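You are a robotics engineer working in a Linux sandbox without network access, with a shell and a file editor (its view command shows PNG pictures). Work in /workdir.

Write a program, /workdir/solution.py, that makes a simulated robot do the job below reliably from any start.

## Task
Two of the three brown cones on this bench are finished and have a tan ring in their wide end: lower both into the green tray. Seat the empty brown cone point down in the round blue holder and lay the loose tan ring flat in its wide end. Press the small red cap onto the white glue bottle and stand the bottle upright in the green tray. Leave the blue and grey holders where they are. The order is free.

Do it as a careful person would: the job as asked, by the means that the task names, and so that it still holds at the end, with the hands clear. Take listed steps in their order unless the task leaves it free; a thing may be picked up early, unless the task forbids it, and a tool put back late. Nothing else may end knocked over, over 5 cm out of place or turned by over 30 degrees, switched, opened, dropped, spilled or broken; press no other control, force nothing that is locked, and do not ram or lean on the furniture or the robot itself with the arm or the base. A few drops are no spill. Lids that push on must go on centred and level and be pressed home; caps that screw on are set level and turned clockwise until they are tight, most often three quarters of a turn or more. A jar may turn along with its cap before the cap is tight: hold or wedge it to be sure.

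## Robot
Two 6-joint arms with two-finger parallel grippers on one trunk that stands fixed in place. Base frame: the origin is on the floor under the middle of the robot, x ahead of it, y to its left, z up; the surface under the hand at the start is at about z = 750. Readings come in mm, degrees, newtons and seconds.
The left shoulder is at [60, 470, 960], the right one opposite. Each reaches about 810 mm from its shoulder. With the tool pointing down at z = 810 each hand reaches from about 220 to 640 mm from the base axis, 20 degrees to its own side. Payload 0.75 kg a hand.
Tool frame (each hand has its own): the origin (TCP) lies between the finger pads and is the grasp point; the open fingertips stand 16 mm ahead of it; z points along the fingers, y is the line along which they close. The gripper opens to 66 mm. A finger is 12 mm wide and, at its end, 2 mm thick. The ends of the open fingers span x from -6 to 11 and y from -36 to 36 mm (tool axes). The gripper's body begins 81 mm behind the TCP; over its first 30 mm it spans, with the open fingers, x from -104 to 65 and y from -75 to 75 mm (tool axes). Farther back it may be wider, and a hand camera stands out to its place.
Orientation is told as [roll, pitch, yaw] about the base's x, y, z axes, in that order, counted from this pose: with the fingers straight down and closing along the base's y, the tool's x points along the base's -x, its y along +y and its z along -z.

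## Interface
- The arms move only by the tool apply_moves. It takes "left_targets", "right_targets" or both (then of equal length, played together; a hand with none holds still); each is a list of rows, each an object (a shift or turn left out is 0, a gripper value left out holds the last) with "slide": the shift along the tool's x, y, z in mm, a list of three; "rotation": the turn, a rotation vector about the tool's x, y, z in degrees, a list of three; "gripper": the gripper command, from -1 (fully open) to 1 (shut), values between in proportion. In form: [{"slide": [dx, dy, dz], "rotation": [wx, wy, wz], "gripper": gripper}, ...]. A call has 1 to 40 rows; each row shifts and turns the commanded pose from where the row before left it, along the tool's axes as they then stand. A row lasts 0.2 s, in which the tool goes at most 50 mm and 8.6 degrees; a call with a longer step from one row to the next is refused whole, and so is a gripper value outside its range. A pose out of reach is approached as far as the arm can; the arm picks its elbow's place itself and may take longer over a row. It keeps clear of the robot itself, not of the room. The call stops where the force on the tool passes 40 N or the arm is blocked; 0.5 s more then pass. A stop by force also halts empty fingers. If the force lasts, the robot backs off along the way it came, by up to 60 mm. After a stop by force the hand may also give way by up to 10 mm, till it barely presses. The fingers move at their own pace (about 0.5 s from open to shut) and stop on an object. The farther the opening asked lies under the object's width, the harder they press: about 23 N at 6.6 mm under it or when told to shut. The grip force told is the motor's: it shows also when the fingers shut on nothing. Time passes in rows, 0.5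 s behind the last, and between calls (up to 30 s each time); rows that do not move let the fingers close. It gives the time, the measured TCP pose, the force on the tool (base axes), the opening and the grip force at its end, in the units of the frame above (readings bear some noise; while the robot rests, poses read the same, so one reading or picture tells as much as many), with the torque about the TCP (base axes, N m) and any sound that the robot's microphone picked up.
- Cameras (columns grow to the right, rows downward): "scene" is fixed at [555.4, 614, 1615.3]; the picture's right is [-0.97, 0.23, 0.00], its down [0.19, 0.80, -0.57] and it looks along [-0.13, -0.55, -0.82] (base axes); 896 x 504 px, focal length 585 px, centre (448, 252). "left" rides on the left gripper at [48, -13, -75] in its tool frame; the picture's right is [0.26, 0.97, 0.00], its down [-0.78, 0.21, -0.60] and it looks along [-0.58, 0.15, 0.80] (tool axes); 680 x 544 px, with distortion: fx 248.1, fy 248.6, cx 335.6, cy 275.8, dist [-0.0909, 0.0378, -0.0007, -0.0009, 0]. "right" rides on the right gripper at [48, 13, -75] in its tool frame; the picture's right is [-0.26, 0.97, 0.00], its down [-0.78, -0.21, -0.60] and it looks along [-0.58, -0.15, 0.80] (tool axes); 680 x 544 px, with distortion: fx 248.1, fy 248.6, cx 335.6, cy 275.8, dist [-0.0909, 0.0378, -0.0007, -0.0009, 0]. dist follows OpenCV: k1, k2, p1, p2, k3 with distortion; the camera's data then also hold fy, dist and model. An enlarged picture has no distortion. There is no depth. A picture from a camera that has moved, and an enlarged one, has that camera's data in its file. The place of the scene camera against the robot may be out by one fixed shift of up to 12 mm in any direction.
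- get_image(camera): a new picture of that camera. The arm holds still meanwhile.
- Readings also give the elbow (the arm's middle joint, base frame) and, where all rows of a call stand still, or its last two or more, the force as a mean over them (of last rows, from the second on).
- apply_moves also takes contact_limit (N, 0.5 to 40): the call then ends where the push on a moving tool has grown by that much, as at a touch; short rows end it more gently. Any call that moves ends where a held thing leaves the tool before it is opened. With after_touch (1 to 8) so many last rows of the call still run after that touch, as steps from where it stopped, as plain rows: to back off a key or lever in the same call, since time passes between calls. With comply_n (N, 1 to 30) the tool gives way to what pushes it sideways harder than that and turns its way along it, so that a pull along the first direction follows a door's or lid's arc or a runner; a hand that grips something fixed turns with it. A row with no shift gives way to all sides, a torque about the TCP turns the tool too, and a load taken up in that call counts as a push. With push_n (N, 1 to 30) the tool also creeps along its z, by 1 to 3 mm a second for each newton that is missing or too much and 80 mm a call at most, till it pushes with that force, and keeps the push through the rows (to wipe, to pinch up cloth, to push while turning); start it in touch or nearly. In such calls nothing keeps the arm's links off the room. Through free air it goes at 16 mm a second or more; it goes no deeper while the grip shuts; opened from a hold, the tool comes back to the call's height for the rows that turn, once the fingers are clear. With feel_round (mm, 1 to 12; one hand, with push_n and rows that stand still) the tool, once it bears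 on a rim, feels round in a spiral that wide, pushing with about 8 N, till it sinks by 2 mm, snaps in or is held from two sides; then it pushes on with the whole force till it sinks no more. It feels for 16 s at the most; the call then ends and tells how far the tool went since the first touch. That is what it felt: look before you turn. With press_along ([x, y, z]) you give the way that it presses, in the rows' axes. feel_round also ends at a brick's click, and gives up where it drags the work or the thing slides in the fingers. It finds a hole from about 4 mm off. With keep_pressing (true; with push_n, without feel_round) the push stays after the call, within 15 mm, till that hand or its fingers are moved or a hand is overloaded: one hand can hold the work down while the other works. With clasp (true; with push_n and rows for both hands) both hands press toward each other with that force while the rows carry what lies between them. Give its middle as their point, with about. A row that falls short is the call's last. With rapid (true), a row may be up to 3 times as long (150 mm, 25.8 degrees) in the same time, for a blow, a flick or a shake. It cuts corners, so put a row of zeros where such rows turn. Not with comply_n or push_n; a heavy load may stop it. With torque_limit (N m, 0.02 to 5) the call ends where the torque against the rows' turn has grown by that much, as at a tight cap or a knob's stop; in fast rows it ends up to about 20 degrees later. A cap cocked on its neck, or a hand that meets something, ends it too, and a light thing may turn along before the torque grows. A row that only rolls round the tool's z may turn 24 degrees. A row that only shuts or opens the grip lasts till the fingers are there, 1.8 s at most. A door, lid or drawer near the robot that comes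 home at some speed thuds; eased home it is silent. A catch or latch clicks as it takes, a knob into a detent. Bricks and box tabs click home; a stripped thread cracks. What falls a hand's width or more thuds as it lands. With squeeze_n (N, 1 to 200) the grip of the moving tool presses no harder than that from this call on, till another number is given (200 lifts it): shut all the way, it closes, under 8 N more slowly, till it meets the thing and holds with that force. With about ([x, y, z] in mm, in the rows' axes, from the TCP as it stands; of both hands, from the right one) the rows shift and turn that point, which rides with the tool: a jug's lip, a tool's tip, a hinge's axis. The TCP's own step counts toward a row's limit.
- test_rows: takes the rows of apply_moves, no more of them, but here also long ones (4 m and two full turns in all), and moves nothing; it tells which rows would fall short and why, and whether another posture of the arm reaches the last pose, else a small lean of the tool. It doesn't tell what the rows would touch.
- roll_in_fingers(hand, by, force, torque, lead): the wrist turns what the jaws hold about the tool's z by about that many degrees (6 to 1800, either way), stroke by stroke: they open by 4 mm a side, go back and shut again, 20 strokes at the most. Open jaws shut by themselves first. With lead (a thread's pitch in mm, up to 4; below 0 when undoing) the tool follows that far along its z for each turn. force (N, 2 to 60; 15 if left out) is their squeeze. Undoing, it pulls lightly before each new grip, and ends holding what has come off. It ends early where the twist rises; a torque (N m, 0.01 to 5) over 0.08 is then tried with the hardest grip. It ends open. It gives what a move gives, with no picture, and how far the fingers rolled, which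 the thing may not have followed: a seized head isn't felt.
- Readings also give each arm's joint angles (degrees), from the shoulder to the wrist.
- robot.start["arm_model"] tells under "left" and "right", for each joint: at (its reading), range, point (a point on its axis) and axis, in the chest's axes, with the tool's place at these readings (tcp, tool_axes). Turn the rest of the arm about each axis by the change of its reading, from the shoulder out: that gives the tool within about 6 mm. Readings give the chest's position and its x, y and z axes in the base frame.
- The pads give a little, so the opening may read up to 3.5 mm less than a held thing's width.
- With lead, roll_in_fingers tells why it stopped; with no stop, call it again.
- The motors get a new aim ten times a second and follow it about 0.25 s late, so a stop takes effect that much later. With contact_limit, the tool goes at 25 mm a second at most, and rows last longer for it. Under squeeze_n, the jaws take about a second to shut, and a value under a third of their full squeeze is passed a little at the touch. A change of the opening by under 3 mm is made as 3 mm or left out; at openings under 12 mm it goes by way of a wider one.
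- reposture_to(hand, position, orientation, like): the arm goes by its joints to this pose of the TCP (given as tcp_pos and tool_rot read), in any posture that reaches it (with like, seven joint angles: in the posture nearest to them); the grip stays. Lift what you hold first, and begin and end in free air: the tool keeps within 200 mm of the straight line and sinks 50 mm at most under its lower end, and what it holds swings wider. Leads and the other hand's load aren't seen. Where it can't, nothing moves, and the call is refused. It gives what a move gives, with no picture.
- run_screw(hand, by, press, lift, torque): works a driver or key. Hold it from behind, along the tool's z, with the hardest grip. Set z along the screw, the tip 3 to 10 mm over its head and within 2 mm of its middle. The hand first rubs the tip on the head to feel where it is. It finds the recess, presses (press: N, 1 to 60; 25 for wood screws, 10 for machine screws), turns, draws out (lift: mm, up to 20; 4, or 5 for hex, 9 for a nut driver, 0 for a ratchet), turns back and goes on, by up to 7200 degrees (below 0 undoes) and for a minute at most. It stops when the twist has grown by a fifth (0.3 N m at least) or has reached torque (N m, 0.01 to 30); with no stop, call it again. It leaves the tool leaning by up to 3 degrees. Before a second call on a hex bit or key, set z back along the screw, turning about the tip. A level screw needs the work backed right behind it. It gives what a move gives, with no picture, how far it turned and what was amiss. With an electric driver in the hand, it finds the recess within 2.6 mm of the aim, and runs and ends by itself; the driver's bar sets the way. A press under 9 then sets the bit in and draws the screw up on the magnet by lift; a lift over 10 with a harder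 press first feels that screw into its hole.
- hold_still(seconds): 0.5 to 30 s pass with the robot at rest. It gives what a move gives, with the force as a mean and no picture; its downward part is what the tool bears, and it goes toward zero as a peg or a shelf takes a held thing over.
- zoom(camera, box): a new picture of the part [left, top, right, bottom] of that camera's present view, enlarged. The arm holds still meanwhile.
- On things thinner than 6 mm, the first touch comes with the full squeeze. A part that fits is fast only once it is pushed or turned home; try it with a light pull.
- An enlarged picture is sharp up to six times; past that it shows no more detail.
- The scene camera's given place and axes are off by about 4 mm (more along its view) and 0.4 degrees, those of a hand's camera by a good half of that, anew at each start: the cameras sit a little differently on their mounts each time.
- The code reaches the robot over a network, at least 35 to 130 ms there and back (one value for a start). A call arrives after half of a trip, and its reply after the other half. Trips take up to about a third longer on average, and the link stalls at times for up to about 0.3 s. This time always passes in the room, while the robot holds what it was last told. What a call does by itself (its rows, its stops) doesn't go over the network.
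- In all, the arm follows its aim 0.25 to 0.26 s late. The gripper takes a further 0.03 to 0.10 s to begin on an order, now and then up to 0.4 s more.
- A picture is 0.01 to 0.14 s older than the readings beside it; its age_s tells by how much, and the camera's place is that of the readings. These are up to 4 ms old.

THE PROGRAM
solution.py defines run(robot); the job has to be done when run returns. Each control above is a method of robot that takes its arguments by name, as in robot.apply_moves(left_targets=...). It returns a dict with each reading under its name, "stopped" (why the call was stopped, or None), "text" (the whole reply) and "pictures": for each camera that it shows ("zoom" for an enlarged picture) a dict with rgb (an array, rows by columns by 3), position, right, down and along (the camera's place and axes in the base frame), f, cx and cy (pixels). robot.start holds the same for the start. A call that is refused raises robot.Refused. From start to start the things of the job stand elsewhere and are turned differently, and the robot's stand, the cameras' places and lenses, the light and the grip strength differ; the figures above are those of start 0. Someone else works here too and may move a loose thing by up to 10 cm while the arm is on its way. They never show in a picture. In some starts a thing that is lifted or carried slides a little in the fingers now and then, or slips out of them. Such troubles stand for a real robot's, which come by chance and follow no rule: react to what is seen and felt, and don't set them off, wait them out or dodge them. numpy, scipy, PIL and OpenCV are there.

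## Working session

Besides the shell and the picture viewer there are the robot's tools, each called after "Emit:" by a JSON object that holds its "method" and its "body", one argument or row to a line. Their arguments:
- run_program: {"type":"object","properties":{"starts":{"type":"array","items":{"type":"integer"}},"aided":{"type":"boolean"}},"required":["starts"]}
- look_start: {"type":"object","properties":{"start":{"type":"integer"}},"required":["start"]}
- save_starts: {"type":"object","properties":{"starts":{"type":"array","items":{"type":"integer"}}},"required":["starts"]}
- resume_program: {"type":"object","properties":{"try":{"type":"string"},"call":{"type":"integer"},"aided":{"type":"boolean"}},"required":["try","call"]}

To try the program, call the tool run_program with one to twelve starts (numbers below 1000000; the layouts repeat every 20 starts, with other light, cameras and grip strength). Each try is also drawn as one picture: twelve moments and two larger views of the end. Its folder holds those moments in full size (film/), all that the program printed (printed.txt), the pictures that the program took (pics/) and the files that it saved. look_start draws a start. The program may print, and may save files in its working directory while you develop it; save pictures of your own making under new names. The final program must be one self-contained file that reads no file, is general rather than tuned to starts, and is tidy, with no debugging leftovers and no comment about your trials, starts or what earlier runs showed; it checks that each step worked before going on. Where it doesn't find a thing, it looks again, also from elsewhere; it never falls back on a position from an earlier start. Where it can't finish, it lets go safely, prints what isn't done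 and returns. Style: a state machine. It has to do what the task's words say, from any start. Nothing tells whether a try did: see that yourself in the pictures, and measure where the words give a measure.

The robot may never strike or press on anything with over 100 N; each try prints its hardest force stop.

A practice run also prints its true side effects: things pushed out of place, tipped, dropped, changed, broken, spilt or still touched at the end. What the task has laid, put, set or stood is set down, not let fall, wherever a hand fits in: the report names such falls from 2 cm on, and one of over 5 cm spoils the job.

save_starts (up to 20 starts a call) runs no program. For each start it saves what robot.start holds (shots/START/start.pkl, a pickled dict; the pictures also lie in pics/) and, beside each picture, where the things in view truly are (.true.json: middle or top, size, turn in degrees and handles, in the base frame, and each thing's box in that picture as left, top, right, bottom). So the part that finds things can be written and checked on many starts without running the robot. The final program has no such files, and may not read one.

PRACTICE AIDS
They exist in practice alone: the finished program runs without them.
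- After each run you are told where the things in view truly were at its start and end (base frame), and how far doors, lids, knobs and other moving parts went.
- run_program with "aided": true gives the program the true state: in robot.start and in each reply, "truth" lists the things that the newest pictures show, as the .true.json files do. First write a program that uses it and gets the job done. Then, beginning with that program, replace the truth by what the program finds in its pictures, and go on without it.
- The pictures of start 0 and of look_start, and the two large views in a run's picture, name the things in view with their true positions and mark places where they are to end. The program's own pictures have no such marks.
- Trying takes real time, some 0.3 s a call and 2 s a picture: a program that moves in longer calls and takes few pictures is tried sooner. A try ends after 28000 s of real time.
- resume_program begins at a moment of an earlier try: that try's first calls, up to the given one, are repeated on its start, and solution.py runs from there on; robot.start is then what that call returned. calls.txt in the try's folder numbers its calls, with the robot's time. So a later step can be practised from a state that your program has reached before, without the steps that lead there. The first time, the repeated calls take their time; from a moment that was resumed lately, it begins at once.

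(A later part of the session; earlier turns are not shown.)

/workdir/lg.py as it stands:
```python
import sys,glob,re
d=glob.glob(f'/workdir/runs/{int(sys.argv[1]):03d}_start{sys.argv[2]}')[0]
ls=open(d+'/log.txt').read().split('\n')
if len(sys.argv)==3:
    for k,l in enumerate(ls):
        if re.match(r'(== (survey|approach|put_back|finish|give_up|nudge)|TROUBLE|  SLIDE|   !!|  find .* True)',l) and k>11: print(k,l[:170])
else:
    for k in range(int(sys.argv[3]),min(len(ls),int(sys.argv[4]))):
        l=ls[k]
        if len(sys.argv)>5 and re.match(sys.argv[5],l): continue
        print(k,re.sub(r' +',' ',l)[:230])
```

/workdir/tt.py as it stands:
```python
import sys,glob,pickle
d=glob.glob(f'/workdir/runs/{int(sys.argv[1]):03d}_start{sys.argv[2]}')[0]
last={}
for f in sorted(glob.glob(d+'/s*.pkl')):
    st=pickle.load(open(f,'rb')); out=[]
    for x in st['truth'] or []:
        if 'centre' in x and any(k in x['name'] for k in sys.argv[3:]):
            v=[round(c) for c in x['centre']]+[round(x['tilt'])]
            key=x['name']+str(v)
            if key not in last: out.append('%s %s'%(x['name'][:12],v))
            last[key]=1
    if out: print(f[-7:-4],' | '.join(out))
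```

```bash
cd /workdir && cat src/g_job.py
```

```text
# ---------------------------------------------------------------- the job

STEPS = {"first cone": "tray", "second cone": "tray", "cap": "bottle", "bottle": "tray",
         "empty cone": "blue holder", "ring": "empty cone"}
UNDONE = {
    "first cone": "a finished cone is not in the tray",
    "second cone": "a finished cone is not in the tray",
    "cap": "the cap is not pressed onto the bottle",
    "bottle": "the bottle does not stand in the tray",
    "empty cone": "the empty cone is not seated in the blue holder",
    "ring": "the ring does not lie flat in its cone",
}
MOST_ATTEMPTS = 7
MOST_TROUBLES = 25
MOST_LOOKOUTS = 14
SEARCH_GRID = box((420, 640), (0, -200, 200, -400, 400), (BENCH_Z,))
COMFORTABLE = 16.0
CAP_FORCE = 27.0


class Job:
    """The state machine. Each state is a method that returns the next one."""

    def __init__(self, robot):
        self.world = World(robot)
        self.things = self.world.things
        self.attempts, self.troubles = collections.Counter(), 0
        self.arm = self.thing = self.host = self.pick = self.place = self.origin = self.way_out = None
        self.hopeless, self.calibrated, self.reviewed = set(), False, False

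    def run(self):
        state = self.survey
        while state:
            try:
                state = state()
            except (Trouble, ValueError) as trouble:
                print(f"{state.__name__}: {trouble}")
                self.troubles += 1
                state = self.recover if self.troubles < MOST_TROUBLES else self.give_up
        undone = [UNDONE[name] for name in STEPS if not self.done(name)]
        print("Not done: " + "; ".join(undone) if undone else "The job is done.")

    # -------- what is known

    def known(self, name):
        return name in self.things and self.things[name].trust > 0

    def done(self, name):
        if not (self.known(name) and STEPS[name] in self.things):
            return False
        thing, host = self.things[name], self.things[STEPS[name]]
        if name == "ring":
            return thing.carrier is host and tilt(thing.local) < 8
        if name == "cap":
            return thing.carrier is host and self.world.snapped()
        if name == "empty cone":
            return thing.carrier is None and self.world.holder_of(thing) is host and self.world.seated(thing)
        return thing.carrier is None and self.world.in_tray(thing) and (thing.shape is CONE or tilt(thing.T) < 10)

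    def ready(self, name):
        """Whether the step can be begun as things stand. What fell into its place is set down anew."""
        if not (self.known(name) and self.known(STEPS[name])) or self.done(name) and not self.things[name].fell:
            return False
        host = self.things[STEPS[name]]
        if name == "empty cone":
            return all(self.world.holder_of(t) is not host for t in self.things.values() if t.name != name)
        if name == "ring":
            return self.done("empty cone")
        return name != "cap" or tilt(host.T) < 10

    def doubtful(self):
        """The names of the things that need another look."""
        certain = [t.name for t in self.things.values()
                   if t.trust >= 1 and (t.shape is not CONE or t.handled or t.tan_seen)]
        return [name for name in KINDS if name not in certain and name not in self.hopeless]

    def overlook(self, point, arms):
        arm, q = lookout(point, arms)
        go(self.world, arm, q)
        return self.world.view(arm.side)

    def views(self):
        """Views of the bench, for as long as something is missing: ever closer and from elsewhere."""
        world = self.world
        yield world.view("scene")
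        if not self.calibrated:
            for arm in world.arms.values():
                points = [t.position for t in self.things.values() if t.shape is CONE] or [np.r_[450, 0, BENCH_Z]]
                with contextlib.suppress(OutOfReach):
                    yield self.overlook(min(points, key=lambda p: np.linalg.norm(p - arm.shoulder)), [arm])
            self.calibrated = True
        visited = []
        while self.doubtful() and len(visited) < MOST_LOOKOUTS:
            points = [self.things[name].middle for name in self.doubtful() if name in self.things]
            focus = points[0] if points else SEARCH_GRID[0]
            points += sorted(SEARCH_GRID, key=lambda p: np.linalg.norm(p - focus))
            points = [p for p in points if all(np.linalg.norm((p - v)[:2]) > 60 for v in visited)]
            if not points:
                break
            visited.append(np.r_[points[0][:2], BENCH_Z])
            yield world.zoom(visited[-1], 330)
            if self.doubtful():
                with contextlib.suppress(OutOfReach):
                    yield self.overlook(visited[-1], world.arms.values())

    def sight(self, wanted):
        """Looks through the working hand's camera and makes sure that nothing has moved."""
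        world = self.world
        moved = world.look(world.view(self.arm.side), wanted)
        if not moved and wanted.trust <= 0:
            moved = world.look(world.zoom(wanted.middle, 330), wanted)
        if moved:
            raise Trouble(f"the {moved[0].name} has moved")
        if wanted.trust <= 0:
            raise Trouble(f"the {wanted.name} is gone")

    def holding(self):
        return self.arm.opening > KINDS[self.thing.name].widths[0]

    def check_hold(self):
        if not self.holding():
            raise Trouble(f"the fingers do not hold the {self.thing.name}")

    def over_place(self, height):
        """The tool pose that holds the thing this high over its place."""
        return shifted(self.host.T @ self.place.pose, height * UP) @ inverse(self.thing.local)

    def sight_place(self):
        """Looks at the place and at the held thing, which must not have slid far since the plan."""
        planned = self.over_place(0)
        self.check_hold()
        self.sight(self.host)
        if (np.linalg.norm(difference(self.over_place(0), planned).reshape(2, 3), axis=1) > (12, 8)).any():
            raise Trouble(f"the {self.thing.name} has slid in the fingers")

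    def let_go(self):
        arm, kind = self.arm, KINDS[self.thing.name]
        arm.grip(kind.opening)
        self.world.settle(self.thing)
        self.thing.fell = False
        self.world.jostle(self.host)
        arm.held = None
        for thing in [self.thing] + self.world.riders(self.thing):
            thing.witnesses = {"hand": 0.6}
        self.way_out = backed(arm.T, kind.standoff)

    # -------- states

    def survey(self):
        for arm in self.world.arms.values():
            park(self.world, arm)
        for view in self.views():
            doubtful = self.doubtful()
            self.world.look(view)
            for name in KINDS:
                if name in doubtful + self.doubtful():
                    self.world.find(view, name)
            self.world.sort_cones(view)
        self.hopeless.update(self.doubtful())
        return self.choose

    def choose(self):
        """Takes the first step that can be done in comfort, else the least awkward one."""
        options = []
        for name, host in STEPS.items():
            if self.ready(name) and self.attempts[name] < MOST_ATTEMPTS:
                way = plan_transfer(self.world, self.things[name], self.things[host])
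                if way:
                    cost = way.cost + (2 * LAST_RESORT if name == "bottle" and not self.done("cap") else 0)
                    options.append((cost, name, way))
                    if cost < COMFORTABLE:
                        break
        if not options:
            return self.finish if self.reviewed else self.review
        _, name, self.pick = min(options)
        self.arm, self.thing, self.host = self.pick.arm, self.things[name], self.things[STEPS[name]]
        self.attempts[name] += 1
        self.hopeless.discard(name)
        self.reviewed = False
        return self.approach

    def approach(self):
        arm, thing, grip, kind = self.arm, self.thing, self.pick.pose, KINDS[self.thing.name]
        arm.grip(kind.opening)
        go(self.world, arm, self.pick.q)
        self.sight(thing)
        self.way_out = backed(thing.T @ grip, kind.standoff)
        if arm.miss(self.way_out) > 4:
            arm.move(self.way_out)
        arm.move(backed(thing.T @ grip, 0.45 * kind.standoff), 12, 2.0)
        self.sight(thing)
        arm.move(thing.T @ grip, 10, 1.5)
        self.sight(thing)
        if arm.miss(thing.T @ grip) > 2:
            arm.move(thing.T @ grip, 10, 1.5)
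        return self.grip

    def grip(self):
        arm, thing = self.arm, self.thing
        arm.grip(0, KINDS[thing.name].squeeze)
        if not self.holding() or arm.opening > KINDS[thing.name].widths[1]:
            raise Trouble(f"the fingers have missed the {thing.name}")
        holder = self.world.holder_of(thing)
        if holder:
            socket = bearing(thing.T[:3, 0]) + (0 if self.world.seated(thing) else 30)
            holder.local = pose(holder.position, rot_z(socket))
            self.world.jostle(holder)
        thing.local, thing.carrier = inverse(closed_on(thing, arm.T)), arm
        arm.held, self.origin, self.way_out, thing.handled = thing, thing.T, None, True
        across = apply(thing.local, apply(inverse(thing.local), FINGER_TIP)[2] * UP)[1]
        thing.local = shifted(thing.local, [0, -across, 0])
        self.world.belief.restart(thing, GRIP_SLACK)
        arm.move(shifted(arm.T, KINDS[thing.name].lift * UP), 12)
        return self.carry

    def carry(self):
        self.check_hold()
        self.sight(self.host)
        self.place = plan_place(self.world, self.arm, self.thing, self.host, inverse(self.thing.local))
        if self.place is None:
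            return self.put_back
        travel(self.world, self.arm, self.place.q)
        return self.lower

    def lower(self):
        arm, hover = self.arm, hover_height(self.thing, self.host)
        self.sight_place()
        self.way_out = self.over_place(hover)
        arm.move(self.way_out, 12, 3.0)
        if self.host.shape is TRAY:
            arm.move(self.over_place(15), 12)
            self.sight_place()
            arm.move(self.over_place(0), 8, 2.0)
            return self.release
        for _ in range(3):
            arm.move(self.over_place(hover - 17), 8, 1.0)
            self.sight_place()
            if arm.miss(self.over_place(hover - 17)) < 1.5:
                break
        if self.thing.shape is CAP:
            return self.thread
        arm.move(self.over_place(0), 8, 1.0)
        return self.release

    def thread(self):
        """Feels the cap over the nozzle's tip, varying the aim in depth, which the camera judges least well."""
        arm, tip = self.arm, BOTTLE.height - CAP_SEAT
        for beyond in (-0.5, -2.0, 1.0):
            self.world.look(self.world.zoom(apply(self.host.T, CAP_SEAT * UP), 180))
            offset = beyond * unit((self.thing.position - arm.camera.position) * [1, 1, 0])
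            arm.move(shifted(self.over_place(tip + 6), offset), 8, 1.0)
            if arm.probe(shifted(self.over_place(tip - 10), offset)) < 5.5:
                return self.press
            arm.move(self.over_place(tip + 9), 6)
            self.world.jostle(self.host)
            self.sight_place()
        raise Trouble("the cap does not go over the nozzle")

    def press(self):
        arm = self.arm
        if arm.probe(self.over_place(4)) > 12:
            raise Trouble("the cap sticks on the nozzle")
        arm.move(self.over_place(4), 6, 1.5)
        seated = shifted(arm.T, apply(self.host.T, CAP_SEAT * UP) - self.thing.position)
        arm.press(seated, CAP_FORCE, self.world.snapped)
        if not self.world.snapped() and arm.T[2, 3] < seated[2, 3] - 8:
            raise Trouble("the bottle is not under the cap")
        return self.release

    def release(self):
        thing = self.thing
        self.check_hold()
        self.let_go()
        if thing.name in PERCHES:
            self.world.perch(thing)
        return self.check

    def check(self):
        world = self.world
        self.arm.move(self.way_out, 10)
        self.way_out = None
        world.look(world.view(self.arm.side), self.thing)
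        if self.doubtful():
            world.look(world.zoom(self.thing.middle, 330))
        return self.survey if self.doubtful() else self.choose

    def review(self):
        """Looks the work over once more from close by."""
        self.hopeless.clear()
        for name in ("tray", "blue holder"):
            if self.known(name):
                with contextlib.suppress(OutOfReach):
                    self.world.look(self.overlook(self.things[name].position, self.world.arms.values()))
        self.reviewed = True
        return self.survey

    def put_back(self):
        """Sets the held thing down where it was taken; if it lay there, then turned to be taken better."""
        arm, thing = self.arm, self.thing
        turn = plan_turn(self.world, arm, self.origin) if lying(thing.at(self.origin)) else None
        T = (turn.pose if turn else self.origin) @ inverse(thing.local)
        above = shifted(T, KINDS[thing.name].lift * UP)
        if turn or arm.miss(above) > 40:
            travel(self.world, arm, turn.q if turn else arm.nearest(above, self.pick.q))
        arm.move(above, 12, 2.0)
        arm.move(T, 8, 2.0)
        self.let_go()
        return self.check

    def recover(self):
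        arm, way_out, self.way_out = self.arm, self.way_out, None
        if arm is None:
            return self.survey
        if arm.held:
            arm.grip(0, KINDS[self.thing.name].squeeze)
        if arm.held and not self.holding():
            height = self.thing.middle[2]
            self.let_go()
            self.way_out, self.thing.fell = None, self.thing.name not in PERCHES and height > self.thing.middle[2] + 15
            for thing in [self.thing] + self.world.riders(self.thing):
                thing.witnesses = {}
        if not arm.held:
            arm.grip(KINDS[self.thing.name].opening)
        if way_out is not None:
            arm.move(way_out, 12)
        if arm.held:
            self.attempts[self.thing.name] += 1
            go_on = self.attempts[self.thing.name] < MOST_ATTEMPTS and self.known(self.host.name)
            return self.carry if go_on else self.put_back
        return self.survey

    def give_up(self):
        """Leaves the hands empty and as clear as they will go."""
        arm, thing = self.arm, self.thing
        if arm and arm.held:
            with contextlib.suppress(Trouble):
                self.put_back()
            if arm.held:
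                with contextlib.suppress(Trouble):
                    arm.probe(shifted(arm.T, (BENCH_Z - apply(thing.T, thing.shape.points)[:, 2].min()) * UP))
            with contextlib.suppress(Trouble):
                if arm.held:
                    self.let_go()
                arm.move(self.way_out, 10)
        return self.finish

    def finish(self):
        for arm in self.world.arms.values():
            with contextlib.suppress(Trouble):
                park(self.world, arm)
        return None


def run(robot):
    Job(robot).run()
```

```bash
cd /workdir && cat src/c_vision.py
```

```text
# ---------------------------------------------------------------- vision

# For log(red / green), log(blue / green) and log brightness, all against the bench top: the range
# of each colour, and how far outside it the likeness has fallen to a half.
COLOURS = {
    "brown": ((0.16, 0.45, 0.10), (-0.30, 0.08, 0.15), (-3.2, -0.9, 0.35)),
    "tan": ((0.10, 0.30, 0.06), (-0.45, -0.14, 0.06), (-1.9, -0.1, 0.3)),
    "blue": ((-0.60, -0.17, 0.10), (0.24, 0.70, 0.10), (-2.2, -0.2, 0.4)),
    "green": ((-0.90, -0.30, 0.14), (-0.42, -0.08, 0.10), (-0.45, 0.1, 0.5)),
    "red": ((0.75, 2.00, 0.25), (-0.45, 0.15, 0.20), (-3.4, -0.6, 0.4)),
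    "grey": ((-0.17, 0.00, 0.08), (-0.04, 0.12, 0.06), (-1.6, -0.25, 0.3)),
    "white": ((-0.20, 0.05, 0.15), (-0.10, 0.12, 0.10), (-1.1, 0.3, 0.3)),
    "bench": ((-0.12, 0.17, 0.03), (-0.17, 0.12, 0.03), (-1.1, 0.8, 0.12)),
    "black": ((-0.30, 0.12, 0.06), (-0.25, 0.45, 0.06), (-5.0, -1.1, 0.2)),
}
PALE = {"white": 0.08, "grey": 0.12}
GRAZING = 0.22


def sample(image, uv):
    uv = np.asarray(uv, np.float32)
    flat = uv.reshape(len(uv), -1, 2)
    values = cv2.remap(image, flat, None, cv2.INTER_LINEAR, borderMode=cv2.BORDER_REPLICATE)
    return values.reshape(uv.shape[:-1] + image.shape[2:])


def bench_colour(rgb):
    """The colour of the pale bench top, which fills much of any overview."""
    pixels = cv2.blur(rgb, (5, 5))[::3, ::3].reshape(-1, 3).astype(float) + 1
    tint = np.log(pixels / pixels[:, 1:2])
    pale = ((np.abs(tint[:, 0]) < 0.2) & (np.abs(tint[:, 2] + 0.08) < 0.25)
            & (pixels[:, 1] > 90) & (pixels.max(1) < 235))
    if pale.sum() < 200:
        return np.array([160.0, 165.0, 150.0])
    return np.exp(np.median(tint[pale], axis=0)) * np.percentile(pixels[pale, 1], 60)


def camera_pose(picture):
    axes = np.c_[picture["right"], picture["down"], picture["along"]]
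    return pose(picture["position"], Rotation.from_matrix(axes).as_matrix())


class View:
    """A picture and the camera that took it. Blinds are things that only hide others."""

    def __init__(self, picture, camera, white, blinds, viewpoint):
        self.camera, self.blinds, self.viewpoint = camera, blinds, viewpoint
        self.f = np.array([picture["f"], picture.get("fy", picture["f"])])
        self.c = np.array([picture["cx"], picture["cy"]])
        self.dist = np.array(picture.get("dist", np.zeros(5)), float)
        self.rgb = picture["rgb"]
        self.size = np.array(self.rgb.shape[1::-1])
        balanced = (cv2.GaussianBlur(self.rgb.astype(np.float32), (0, 0), 0.7) + 1.5) / white.astype(np.float32)
        self.tone = np.sqrt(balanced)
        logs = np.log(balanced)
        self.features = (logs[..., 0] - logs[..., 1], logs[..., 2] - logs[..., 1], logs[..., 1])
        self.maps = {}

    def likeness(self, colour, blur=0):
        """For each pixel, from 0 to 1, how well it fits the colour."""
        if (colour, blur) not in self.maps:
            if blur:
                result = cv2.GaussianBlur(self.likeness(colour), (0, 0), blur)
            else:
                result = 1 / (1 + sum(((value - np.clip(value, low, high)) / soft) ** 2
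                                      for value, (low, high, soft) in zip(self.features, COLOURS[colour])))
                if colour in PALE:
                    result *= np.clip(0.15 + self.coolness / PALE[colour], 0, 1)
            self.maps[colour, blur] = result
        return self.maps[colour, blur]

    def coolness(self):
        """How much bluer each pixel is than the bench around it; this tells pale things from the bench."""
        cool, pale = self.features[1] - 0.5 * self.features[0], self.likeness("bench")
        sums = [cv2.blur(cv2.blur(image, (121, 121)), (121, 121)) for image in (cool * pale, pale)]
        overall = (cool * pale).sum() / (pale.sum() + 1)
        return cv2.GaussianBlur(cool, (0, 0), 0.8) - (sums[0] + 0.2 * overall) / (sums[1] + 0.2)

    def project(self, points):
        """Pixels of the points, and which of them lie in the picture."""
        q = apply(inverse(self.camera.T), points)
        x, y = (q[..., k] / np.maximum(q[..., 2], 1.0) for k in (0, 1))
        r2 = x * x + y * y
        k1, k2, p1, p2 = self.dist[:4]
        near = np.minimum(r2, 3.0)
        radial = 1 + k1 * near + k2 * near ** 2
        u = (x * radial + 2 * p1 * x * y + p2 * (r2 + 2 * x * x)) * self.f[0] + self.c[0]
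        v = (y * radial + 2 * p2 * x * y + p1 * (r2 + 2 * y * y)) * self.f[1] + self.c[1]
        inside = (q[..., 2] > 10) & (r2 < 3.0) & (u > 3) & (v > 3) & (u < self.size[0] - 4) & (v < self.size[1] - 4)
        return np.stack([u, v], -1), inside

    def pixel(self, point):
        """The size of a pixel at the point, in mm."""
        return np.linalg.norm(point - self.camera.position, axis=-1) / self.f[0]

    def hidden(self, points, things, colour=None):
        """Which points lie behind one of the things, or in front of one of this colour."""
        eye, hidden = self.camera.position, np.zeros(len(points), bool)
        rays = unit(points - eye)
        for thing in things:
            way = thing.middle - eye
            if (way @ way - np.maximum(rays @ way, 0) ** 2 < thing.shape.radius ** 2).any():
                back = inverse(thing.T)
                limit = np.inf if thing.shape.colour == colour else 1.0
                hidden |= thing.shape.hides(apply(back, eye), apply(back, points), limit)
        return hidden

    def covers(self, thing):
        way = apply(inverse(self.camera.T), thing.middle)
        return (np.abs(way[:2]) - 1.6 * thing.shape.radius < 0.6 * self.size / self.f * way[2]).all()


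def spread(ends, out, spacing):
    """Evenly spaced points on the edges, each with its edge's outward direction."""
    reach = np.r_[0, np.cumsum(np.linalg.norm(ends[:, 1] - ends[:, 0], axis=1))]
    n = int(np.clip(reach[-1] / spacing, 8, 160))
    at = (np.arange(n) + 0.5) * reach[-1] / n
    k = np.searchsorted(reach, at) - 1
    t = ((at - reach[k]) / (reach[k + 1] - reach[k]))[:, None]
    return ends[k, 0] * (1 - t) + ends[k, 1] * t, out[k]


def silhouette(shape, eye, spacing):
    """Points on the edges that bound the shape and its hole, with directions off the shape."""
    points, outs = [np.zeros((0, 3))], [np.zeros((0, 3))]
    for part in shape.outlined:
        ends, out = part.outline(eye)
        if len(ends):
            p, out = spread(ends, out, spacing)
            free = np.ones(len(p), bool)
            for other in shape.outlined:
                if other is not part:
                    free &= np.isinf(other.entry(eye, p + 0.3 * out - eye))
            points.append(p[free])
            outs.append(out[free])
    for rim, other in zip(shape.hole, shape.hole[::-1]):
        ends = np.stack([rim, np.roll(rim, -1, axis=0)], axis=1)
        out = unit(np.cross(ends[:, 0] - eye, ends[:, 1] - eye))
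        out *= np.sign(((rim.mean(0) - rim) * out).sum(1))[:, None]
        p, out = spread(ends, out, spacing / 2)
        across = eye + (p - eye) * (other[0, 2] - eye[2]) / (rim[0, 2] - eye[2] + 1e-9)
        free = np.linalg.norm(across[:, :2], axis=1) < np.linalg.norm(other[0, :2])
        points.append(p[free])
        outs.append(out[free])
    return np.vstack(points), np.vstack(outs)


class Outline:
    """Points on a thing's outline that the view should show, given what else is there."""

    def __init__(self, view, thing, others=()):
        self.view, self.colour = view, thing.shape.colour
        self.eye, T = view.camera.position, thing.T
        points, outs = silhouette(thing.shape, apply(inverse(T), self.eye), max(2.5 * view.pixel(thing.middle), 1.0))
        self.total = max(len(points), 1)
        points, outs = apply(T, points), outs @ T[:3, :3].T
        keep = view.project(points)[1]
        if thing.shape is TRAY:
            keep &= unit(self.eye - points)[:, 2] > GRAZING
        margin = 2.0 * view.pixel(points[keep])[:, None] * outs[keep]
        probes = np.vstack([points[keep] + margin, points[keep] - margin])
        keep[keep] = ~view.hidden(probes, [o for o in others if o is not thing], self.colour).reshape(2, -1).any(0)
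        self.points, outs = points[keep], outs[keep]
        self.count = len(self.points)
        uv = view.project(self.points + 0.1 * np.eye(4, 3)[:, None])[0]
        self.uv, self.slope = uv[3], np.moveaxis(uv[:3] - uv[3], 0, -1) / 0.1
        along = np.einsum("nij,nj->ni", self.slope, np.cross(outs, self.points - self.eye))
        normal = unit(along[:, ::-1] * [1, -1])
        self.normal = normal * np.sign(np.einsum("ni,nij,nj->n", normal, self.slope, outs))[:, None]
        self.pixels_per_mm = np.linalg.norm(np.einsum("ni,nij->nj", self.normal, self.slope), axis=1)

    def flow(self):
        """How each point moves in the picture with a small nudge about the base's origin."""
        return np.concatenate([self.slope, np.radians(np.cross(self.points[:, None], self.slope))], axis=2)

    def measure(self, reach):
        """How far outward the true edge lies at each point, and how sure that is."""
        offsets = np.arange(-reach - 3, reach + 3.1, 0.5)
        uv = self.uv[:, None] + offsets[:, None] * self.normal[:, None]
        sideways = self.normal[:, None, ::-1] * [1, -1]
        tone = sum(sample(self.view.tone, uv + k * sideways) for k in (-1, 0, 1)) / 3
        like = sum(sample(self.view.likeness(self.colour), uv + k * sideways) for k in (-1, 0, 1)) / 3
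        step = np.linalg.norm(tone[:, 7:-5] - tone[:, 5:-7], axis=-1)
        inner = np.maximum(like[:, 3:-11], like[:, 1:-13])
        outer = np.minimum(like[:, 11:-3], like[:, 13:-1])
        if self.colour in PALE:
            step = np.hypot(step, 0.05 * np.maximum(like[:, 5:-7] - like[:, 7:-5], 0))
            fitting, faint = (0.2 + 0.8 * inner) * (1 - 0.5 * outer), 0.015
        else:
            fitting, faint = np.minimum(2 * inner, 1) * np.clip(1.85 - 1.7 * outer / inner, 0.1, 1), 0.04
        offsets, before, at, after = offsets[7:-7], step[:, :-2], step[:, 1:-1], step[:, 2:]
        worth = fitting * at ** 2 / (at ** 2 + faint ** 2) * (at >= before) * (at > after)
        liking = worth * (at + 0.02) ** 0.3 * np.exp(-0.5 * (offsets / reach) ** 2)
        peaks = offsets + 0.5 * np.clip(0.5 * (after - before) / np.maximum(2 * at - before - after, 1e-6), -0.5, 0.5)
        best = np.arange(self.count), liking.argmax(1)
        return peaks[best], worth[best]

    def agreement(self):
        """From 0 to 1, how well the picture bears the outline out."""
        if self.count < 8:
            return 0.0
        offset, worth = self.measure(4)
        return float(np.mean(np.minimum(1.5 * worth, 1) * np.exp(-(offset / (1 + 0.5 * self.pixels_per_mm)) ** 4)))


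class Fit:
    """Corrects a belief so that the outlines of some things meet the edges in one view."""

    def __init__(self, belief, view, things, others):
        self.belief, self.view, self.things = belief, view, list(things)
        self.others = self.things + [o for o in others if o not in self.things] + view.blinds
        self.before = [(owner, dict(vars(owner))) for owner in belief.spans]
        self.root = np.linalg.cholesky(belief.covariance)
        self.moved = np.zeros(len(self.root))
        self.remaining = np.eye(len(self.root))

    def outlines(self):
        """Each outline in sight, with how its points move for each unit of the belief's doubt."""
        camera = self.belief.levers(self.view.camera)
        for thing in self.things:
            outline = Outline(self.view, thing, self.others)
            if outline.count >= 8:
                yield outline, outline.flow() @ ((self.belief.levers(thing) - camera) @ self.root)

    def step(self, step):
        self.moved += step
        self.belief.correct(self.root @ step)

    def search(self):
        """Lays the outlines roughly on their colours, where the doubt is too wide for edges."""
        found = [(o, flow, slice(None, None, max(1, o.count // 36))) for o, flow in self.outlines()
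                 if o.colour != "black"]
        if not found:
            return
        flows = np.vstack([np.vstack(flow[some]) for _, flow, some in found])
        sizes, ways = np.linalg.svd(flows / np.sqrt(len(flows) / 2), full_matrices=False)[1:]
        ways, random = ways[:6], np.random.default_rng(0)
        mean, scatter = np.zeros(6), 1.2 * np.eye(6)
        for blur in (8, 5, 3, 2, 2):
            if sizes[0] < max(blur, 3):
                continue
            tries = mean + random.standard_normal((800, 6)) @ scatter.T
            tries[0] = mean
            score = -0.01 * ((tries + ways @ self.moved) ** 2).sum(1)
            for outline, flow, some in found:
                uv = outline.uv[some] + np.moveaxis(flow[some] @ ways.T @ tries.T, -1, 0)
                like, depth = self.view.likeness(outline.colour, blur), 0.8 * blur * outline.normal[some]
                contrast = sample(like, uv - depth) - sample(like, uv + depth)
                score += contrast.mean(1) * min(1.0, outline.count / 40)
            best = tries[np.argsort(-score)[:32]]
            mean = best[:8].mean(0)
            scatter = 1.2 * np.linalg.cholesky(np.cov(best.T) + 1e-4 * np.eye(6))
        self.step(mean @ ways)

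    def refine(self, reaches=(10, 6, 4, 3)):
        """Robust least squares. Each outline may also swell and shift a little, as no model is exact."""
        n = len(self.moved)
        for reach in reaches:
            found = list(self.outlines())
            if not found:
                break
            rows, offsets, worths, noises = [], [], [], []
            for k, (outline, flow) in enumerate(found):
                noise = 0.4 + 0.2 * outline.pixels_per_mm
                own = np.zeros((outline.count, len(found), 3))
                own[:, k] = noise[:, None] * np.c_[np.ones(outline.count), 0.5 * outline.normal]
                rows.append(np.c_[np.einsum("ni,nij->nj", outline.normal, flow), own.reshape(outline.count, -1)])
                offset, worth = outline.measure(reach)
                offsets.append(offset)
                worths.append(worth * min(1.0, 20.0 / outline.count))
                noises.append(noise)
            J, offset, worth, noise = (np.concatenate(x) for x in (rows, offsets, worths, noises))
            step, moved = np.zeros(J.shape[1]), np.r_[self.moved, np.zeros(3 * len(found))]
            for width in (reach, reach / 2, reach / 3, reach / 4):
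                weight = worth / noise ** 2 / (1 + ((offset - J @ step) / np.maximum(width, noise)) ** 2) ** 2
                information = J.T @ (J * weight[:, None]) + np.eye(len(step))
                step = np.linalg.solve(information, J.T @ (weight * offset) - moved)
            self.remaining = np.linalg.inv(information)[:n, :n]
            self.step(step[:n])
        for thing in self.things:
            outline = Outline(self.view, thing, self.others)
            thing.seen, thing.quality = outline.count / outline.total, outline.agreement()
        for rider in self.things:
            if rider.carrier in self.things and rider.seen > 0.3:
                rider.carrier.quality += max(rider.quality - rider.carrier.quality, 0) / 2

    def keep(self):
        covariance = self.root @ self.remaining @ self.root.T
        self.belief.covariance = (covariance + covariance.T) / 2 + 1e-9 * np.eye(len(covariance))

    def undo(self):
        for owner, state in self.before:
            vars(owner).update(state, **{key: vars(owner)[key] for key in ("seen", "quality") if key in state})


def unexplained(view, colour, others):
    """The colour's likeness, without what known things account for."""
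    like = view.likeness(colour) ** (1 if colour in PALE else 2)
    for other in others:
        if other.shape is not TRAY and (other.shape.colour == colour or colour in ("tan", "white")):
            for part in other.shape.parts:
                uv, inside = view.project(apply(other.T, part.points))
                if inside.any():
                    corners = np.clip(uv, -5000, 5000).round().astype(np.int32)
                    cv2.fillConvexPoly(like, cv2.convexHull(corners), 0.0)
    return like


def hunches(view, thing, others, rests, low, high):
    """Poses, best first, at which the thing's outline would fall on edges of its colour."""
    shape = thing.shape
    step = max(2.5, shape.radius / 15)
    grid = step * (box(range(20), range(20), (9.5,)) - 9.5)
    half, top = 10 * step + shape.radius / 2, max(apply(rest, shape.points)[:, 2].max() for rest in rests)
    corners = box((-half, half), (-half, half), (0, top))
    like = unexplained(view, shape.colour, others)
    found, blurred = [], {}
    for x, y in itertools.product(*(np.arange(a + 10 * step, b + 10 * step, 20 * step) for a, b in zip(low, high))):
        anchor = np.array([x, y, BENCH_Z])
        uv, inside = view.project(anchor + np.r_[corners, grid[::21]])
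        if not inside.any():
            continue
        (left, top), (right, bottom) = np.clip([uv.min(0), uv.max(0)], 0, view.size).astype(int)
        if like[top:bottom, left:right].sum() * view.pixel(anchor) ** 2 < 0.1 * shape.radius ** 2:
            continue
        blur = int(np.clip(round(0.5 * step / view.pixel(anchor)), 1, 8))
        if blur not in blurred:
            blurred[blur] = cv2.GaussianBlur(like, (0, 0), 0.8 * blur)
        for rest in rests:
            outline = Outline(view, thing.at(shifted(rest, anchor)))
            if outline.count < 8:
                continue
            some = slice(None, None, max(1, outline.count // 28))
            uv, inside = view.project(outline.points[some] + grid[:, None])
            inner, outer = (sample(blurred[blur], uv + side * blur * outline.normal[some]) for side in (-1.3, 1.3))
            score = ((inner - outer) * inside).mean(1) * np.sqrt(outline.count / outline.total)
            found.append((score.max(), shifted(rest, anchor + grid[score.argmax()])))
    best = []
    for score, T in sorted(found, key=lambda item: -item[0]):
        alike = sum(np.linalg.norm(apply(T, shape.centre) - apply(B, shape.centre)) < shape.radius / 2 for B in best)
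        if score > 0.08 and alike < 4 and len(best) < 12:
            best.append(T)
    return best


def merit(thing):
    return thing.quality * min(1.0, 0.4 + thing.seen) * (thing.seen > 0.2)


def astray(thing):
    return thing.seen > 0.15 and thing.quality < 0.28


def try_out(view, trial, slack, others, riders=(), search=False):
    """Fits a trial pose, along with what rides on the thing, without changing what is believed."""
    belief = Belief()
    belief.restart(trial, slack)
    copies = [Thing(rider.name, rider.shape, rider.local, trial) for rider in riders]
    fit = Fit(belief, view, [trial] + copies, others)
    if search:
        fit.search()
    fit.refine((6, 4, 3))
    return trial


def grounded(view, thing, others):
    """Whether the view shows bench or tray around the thing, as opposed to the room beyond."""
    points = loop(thing.shape.radius + 12, BENCH_Z) + thing.middle * [1, 1, 0]
    uv, inside = view.project(points)
    inside &= ~view.hidden(points, others + view.blinds + [thing])
    ground = np.maximum(*(sample(view.likeness(colour), uv) for colour in ("bench", "green")))
    return inside.sum() < 6 or ground[inside].mean() > 0.45


def detect(view, thing, riders, others, rests, low, high):
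    """The thing at poses that fit the view, between two corners of the bench.

    If something rides on it, that is looked for instead, as it stands out better.
    """
    mark, offset = (riders[0], riders[0].local) if riders else (thing, np.eye(4))
    rests = [shifted(rest @ offset, -apply(rest @ offset, mark.centre) * [1, 1, 0]) for rest in rests]
    slack = [0.15 * thing.shape.radius + 3] * 2 + [2, 0.5, 0.5, 12]
    for T in hunches(view, mark, others, rests, low, high):
        trial = try_out(view, thing.at(T @ inverse(offset)), slack, others, riders)
        if (low < trial.middle[:2]).all() and (trial.middle[:2] < high).all() and grounded(view, trial, others):
            yield trial
```

```bash
cd /workdir && python tt.py 22 33 finished | head -60; python lg.py 022 33 60 100
```

```text
001 finished con [405, -9, 804, 0] | finished con [450, -349, 804, 0]
009 finished con [406, -9, 865, 1]
010 finished con [659, -111, 843, 72]
011 finished con [661, -112, 796, 72]
012 finished con [661, -106, 772, 71]
016 finished con [452, -351, 864, 0]
017 finished con [691, -430, 770, 69]
055 finished con [693, -428, 770, 69]
056 finished con [699, -423, 830, 69]
057 finished con [690, -468, 768, 71]
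060 finished con [691, -468, 768, 71]
061 finished con [695, -467, 823, 71]
062 finished con [687, -462, 768, 71]
065 finished con [690, -462, 768, 71]
066 finished con [696, -465, 825, 71]
067 finished con [686, -450, 768, 71]
071 finished con [691, -452, 829, 71]
072 finished con [690, -446, 768, 71]
075 finished con [694, -447, 768, 71]
076 finished con [693, -446, 768, 71]
081 finished con [694, -446, 768, 71]
082 finished con [700, -447, 828, 71]
083 finished con [692, -441, 768, 71]
60  errors [-0.7 0. -0.2 3.9 1.3 -1. 5.2 -5.5 0.3] in tool [ 14.3 -5.4 104.7] axis [-90. 8. -43.] doubt 1.0
61 == choose first cone call 48 t 94.3 real 136
62  way second cone right 6.8 [ 0. 9. 160. -39. -54. 8.]
63 == approach second cone call 48 t 94.3 real 138
64  grip 66.0 -> 65.9 0.0
65  look 13 right 0.2s tray 0.0 0.00 e[1 1 0] t0/0 | blue 0.6 0.99 | grey 0.8 0.61 | cap 1.0 0.98 | bott 0.9 0.46 | empt 1.0 0.90 | firs 0.2 0.77 | seco 0.6 0.88 e[ 1 0 -1] t0/0 
66  errors [-0.7 -0.1 0.1 3.4 1.1 -0.7 5.1 -4.9 -0.4] in tool [ 9.2 0. 95.9] axis [-88. -0. -48.] doubt 0.9
67  move [ 414. -370.5 838.7] calls 54..55 miss 0.7 [-0.6 0.1 -0.1 -0.3 -0.1 0. ] F [-3.7 0.3 -2.6]
68  look 14 right 0.1s tray 0.0 0.00 e[1 1 0] t0/0 | blue 0.4 0.99 | grey 0.8 0.58 | cap 0.3 0.99 | bott 0.9 0.41 | empt 0.6 0.90 | firs 0.3 0.49 | seco 0.6 0.93 e[ 1 0 -1] t0/0 
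69  errors [-0.6 -0.1 0. 3.4 1.1 -0.6 4.8 -4.8 -0.6] in tool [11.6 -0.7 54.5] axis [-88. -0. -47.] doubt 0.7
70  move [ 439.8 -355.4 822.9] calls 57..57 miss 0.9 [ 0.7 -0.5 0.1 0. -0.2 0. ] F [-4.9 1.2 0.4]
71  look 15 right 0.2s tray 0.0 0.00 e[1 1 0] t0/0 | grey 0.7 0.54 | bott 0.7 0.35 | empt 0.2 0.92 | firs 0.2 0.08 | seco 0.6 0.96 e[ 1 0 -1] t0/0 
72  errors [-0.6 -0.2 0. 3.3 1.1 -0.6 4.9 -4.8 -0.6] in tool [11.9 0.7 20.2] axis [-88. -0. -47.] doubt 0.6
73 == grip second cone call 58 t 114.5 real 160
74  grip 0 -> 53.8 8.2
75  move [ 440.3 -356.1 882.5] calls 60..60 miss 1.1 [ 0.8 -0.6 -0.4 -0.2 0. -0. ] F [ 4. -1.8 -4.1]
76 == carry second cone call 60 t 119.0 real 166
77  look 16 right 0.1s tray 0.2 0.95 e[1 1 0] t0/0 | grey 0.4 0.86 | bott 0.6 0.56 | empt 1.0 0.83 | firs 1.0 0.68 | seco 0.8 0.92 e[ 0 0 -1] t0/0 
78  errors [-0.6 -0.2 0.1 3.4 1.1 -0.5 5.2 -4.7 -0.5] in tool [10.9 0.1 20.1] axis [-88. -1. -48.] doubt 1.5
79  !! 64 apply_moves stopped in row 5 (right hand): the held thing left the tool; the commanded pose is now the measured one heard: thud / stopped in row 5 (right hand): the held thing left the tool; the commanded pose is now the me
80 TROUBLE stopped: stopped in row 5 (right hand): the held thing left the tool; the commanded pose is now the measured one
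81 == recover second cone call 64 t 127.8 real 177
82  grip 0 -> 0.0 25.2
83  grip 66.0 -> 65.9 0.0
84  grip 66.0 -> 65.9 0.2
85 == survey second cone call 67 t 131.6 real 184
86  look 17 scene 0.2s tray 1.0 0.99 e[0 1 0] t0/0 | blue 1.0 1.00 | grey 1.0 0.97 | ring 1.0 0.87 | cap 1.0 0.99 | bott 1.0 0.65 | empt 1.0 1.00 | firs 1.0 0.96 | seco 0.7 0.00 e[-101 110 -3] t71/69 
87  find second cone True 1.5s 0.68 [ 690.9 -429.1 767.7] e[ 0 1 -2] t70/69
88  look 18 scene 0.1s tray 0.3 0.99 e[0 1 0] t0/0 | grey 0.8 0.88 | firs 0.2 1.00 | seco 1.0 0.61 e[ 0 1 -2] t70/69 
89  find second cone False 0.5s
90  look 19 right 0.1s tray 0.4 0.72 e[0 1 0] t0/0 | firs 0.5 0.97 | seco 1.0 0.75 e[ 0 1 -2] t70/69 
91  errors [-0.8 -0.2 0.1 3.4 1.4 -0.6 5.3 -4.7 -0.7] in tool [ 9.6 -0.4 231.8] axis [-29. 93. -24.] doubt 1.6
92  find second cone False 0.8s
93 == choose second cone call 74 t 145.8 real 213
94  way cap right 1.1 [50. 33. 86. -3. 50. 0.]
95 == approach cap call 74 t 145.8 real 214
96  grip 36 -> 35.9 0.1
97  look 20 right 0.1s tray 0.1 0.90 | blue 0.7 0.99 | cap 1.0 0.99 e[0 0 0] t0/0 | bott 0.0 0.00 e[1 0 0] t0/0 | empt 1.0 0.78 
98  errors [-0.8 -0.2 -0.1 3.5 1.1 -0.9 4.9 -4. -0.6] in tool [ 7.8 -0.7 75.2] axis [-18. -0. -98.] doubt 0.8
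99  move [398.7 -81.5 808.3] calls 78..78 miss 1.7 [ 0.5 0.7 1.4 0.1 -0.2 -0.1] F [-1. -1.5 -0.5]
```

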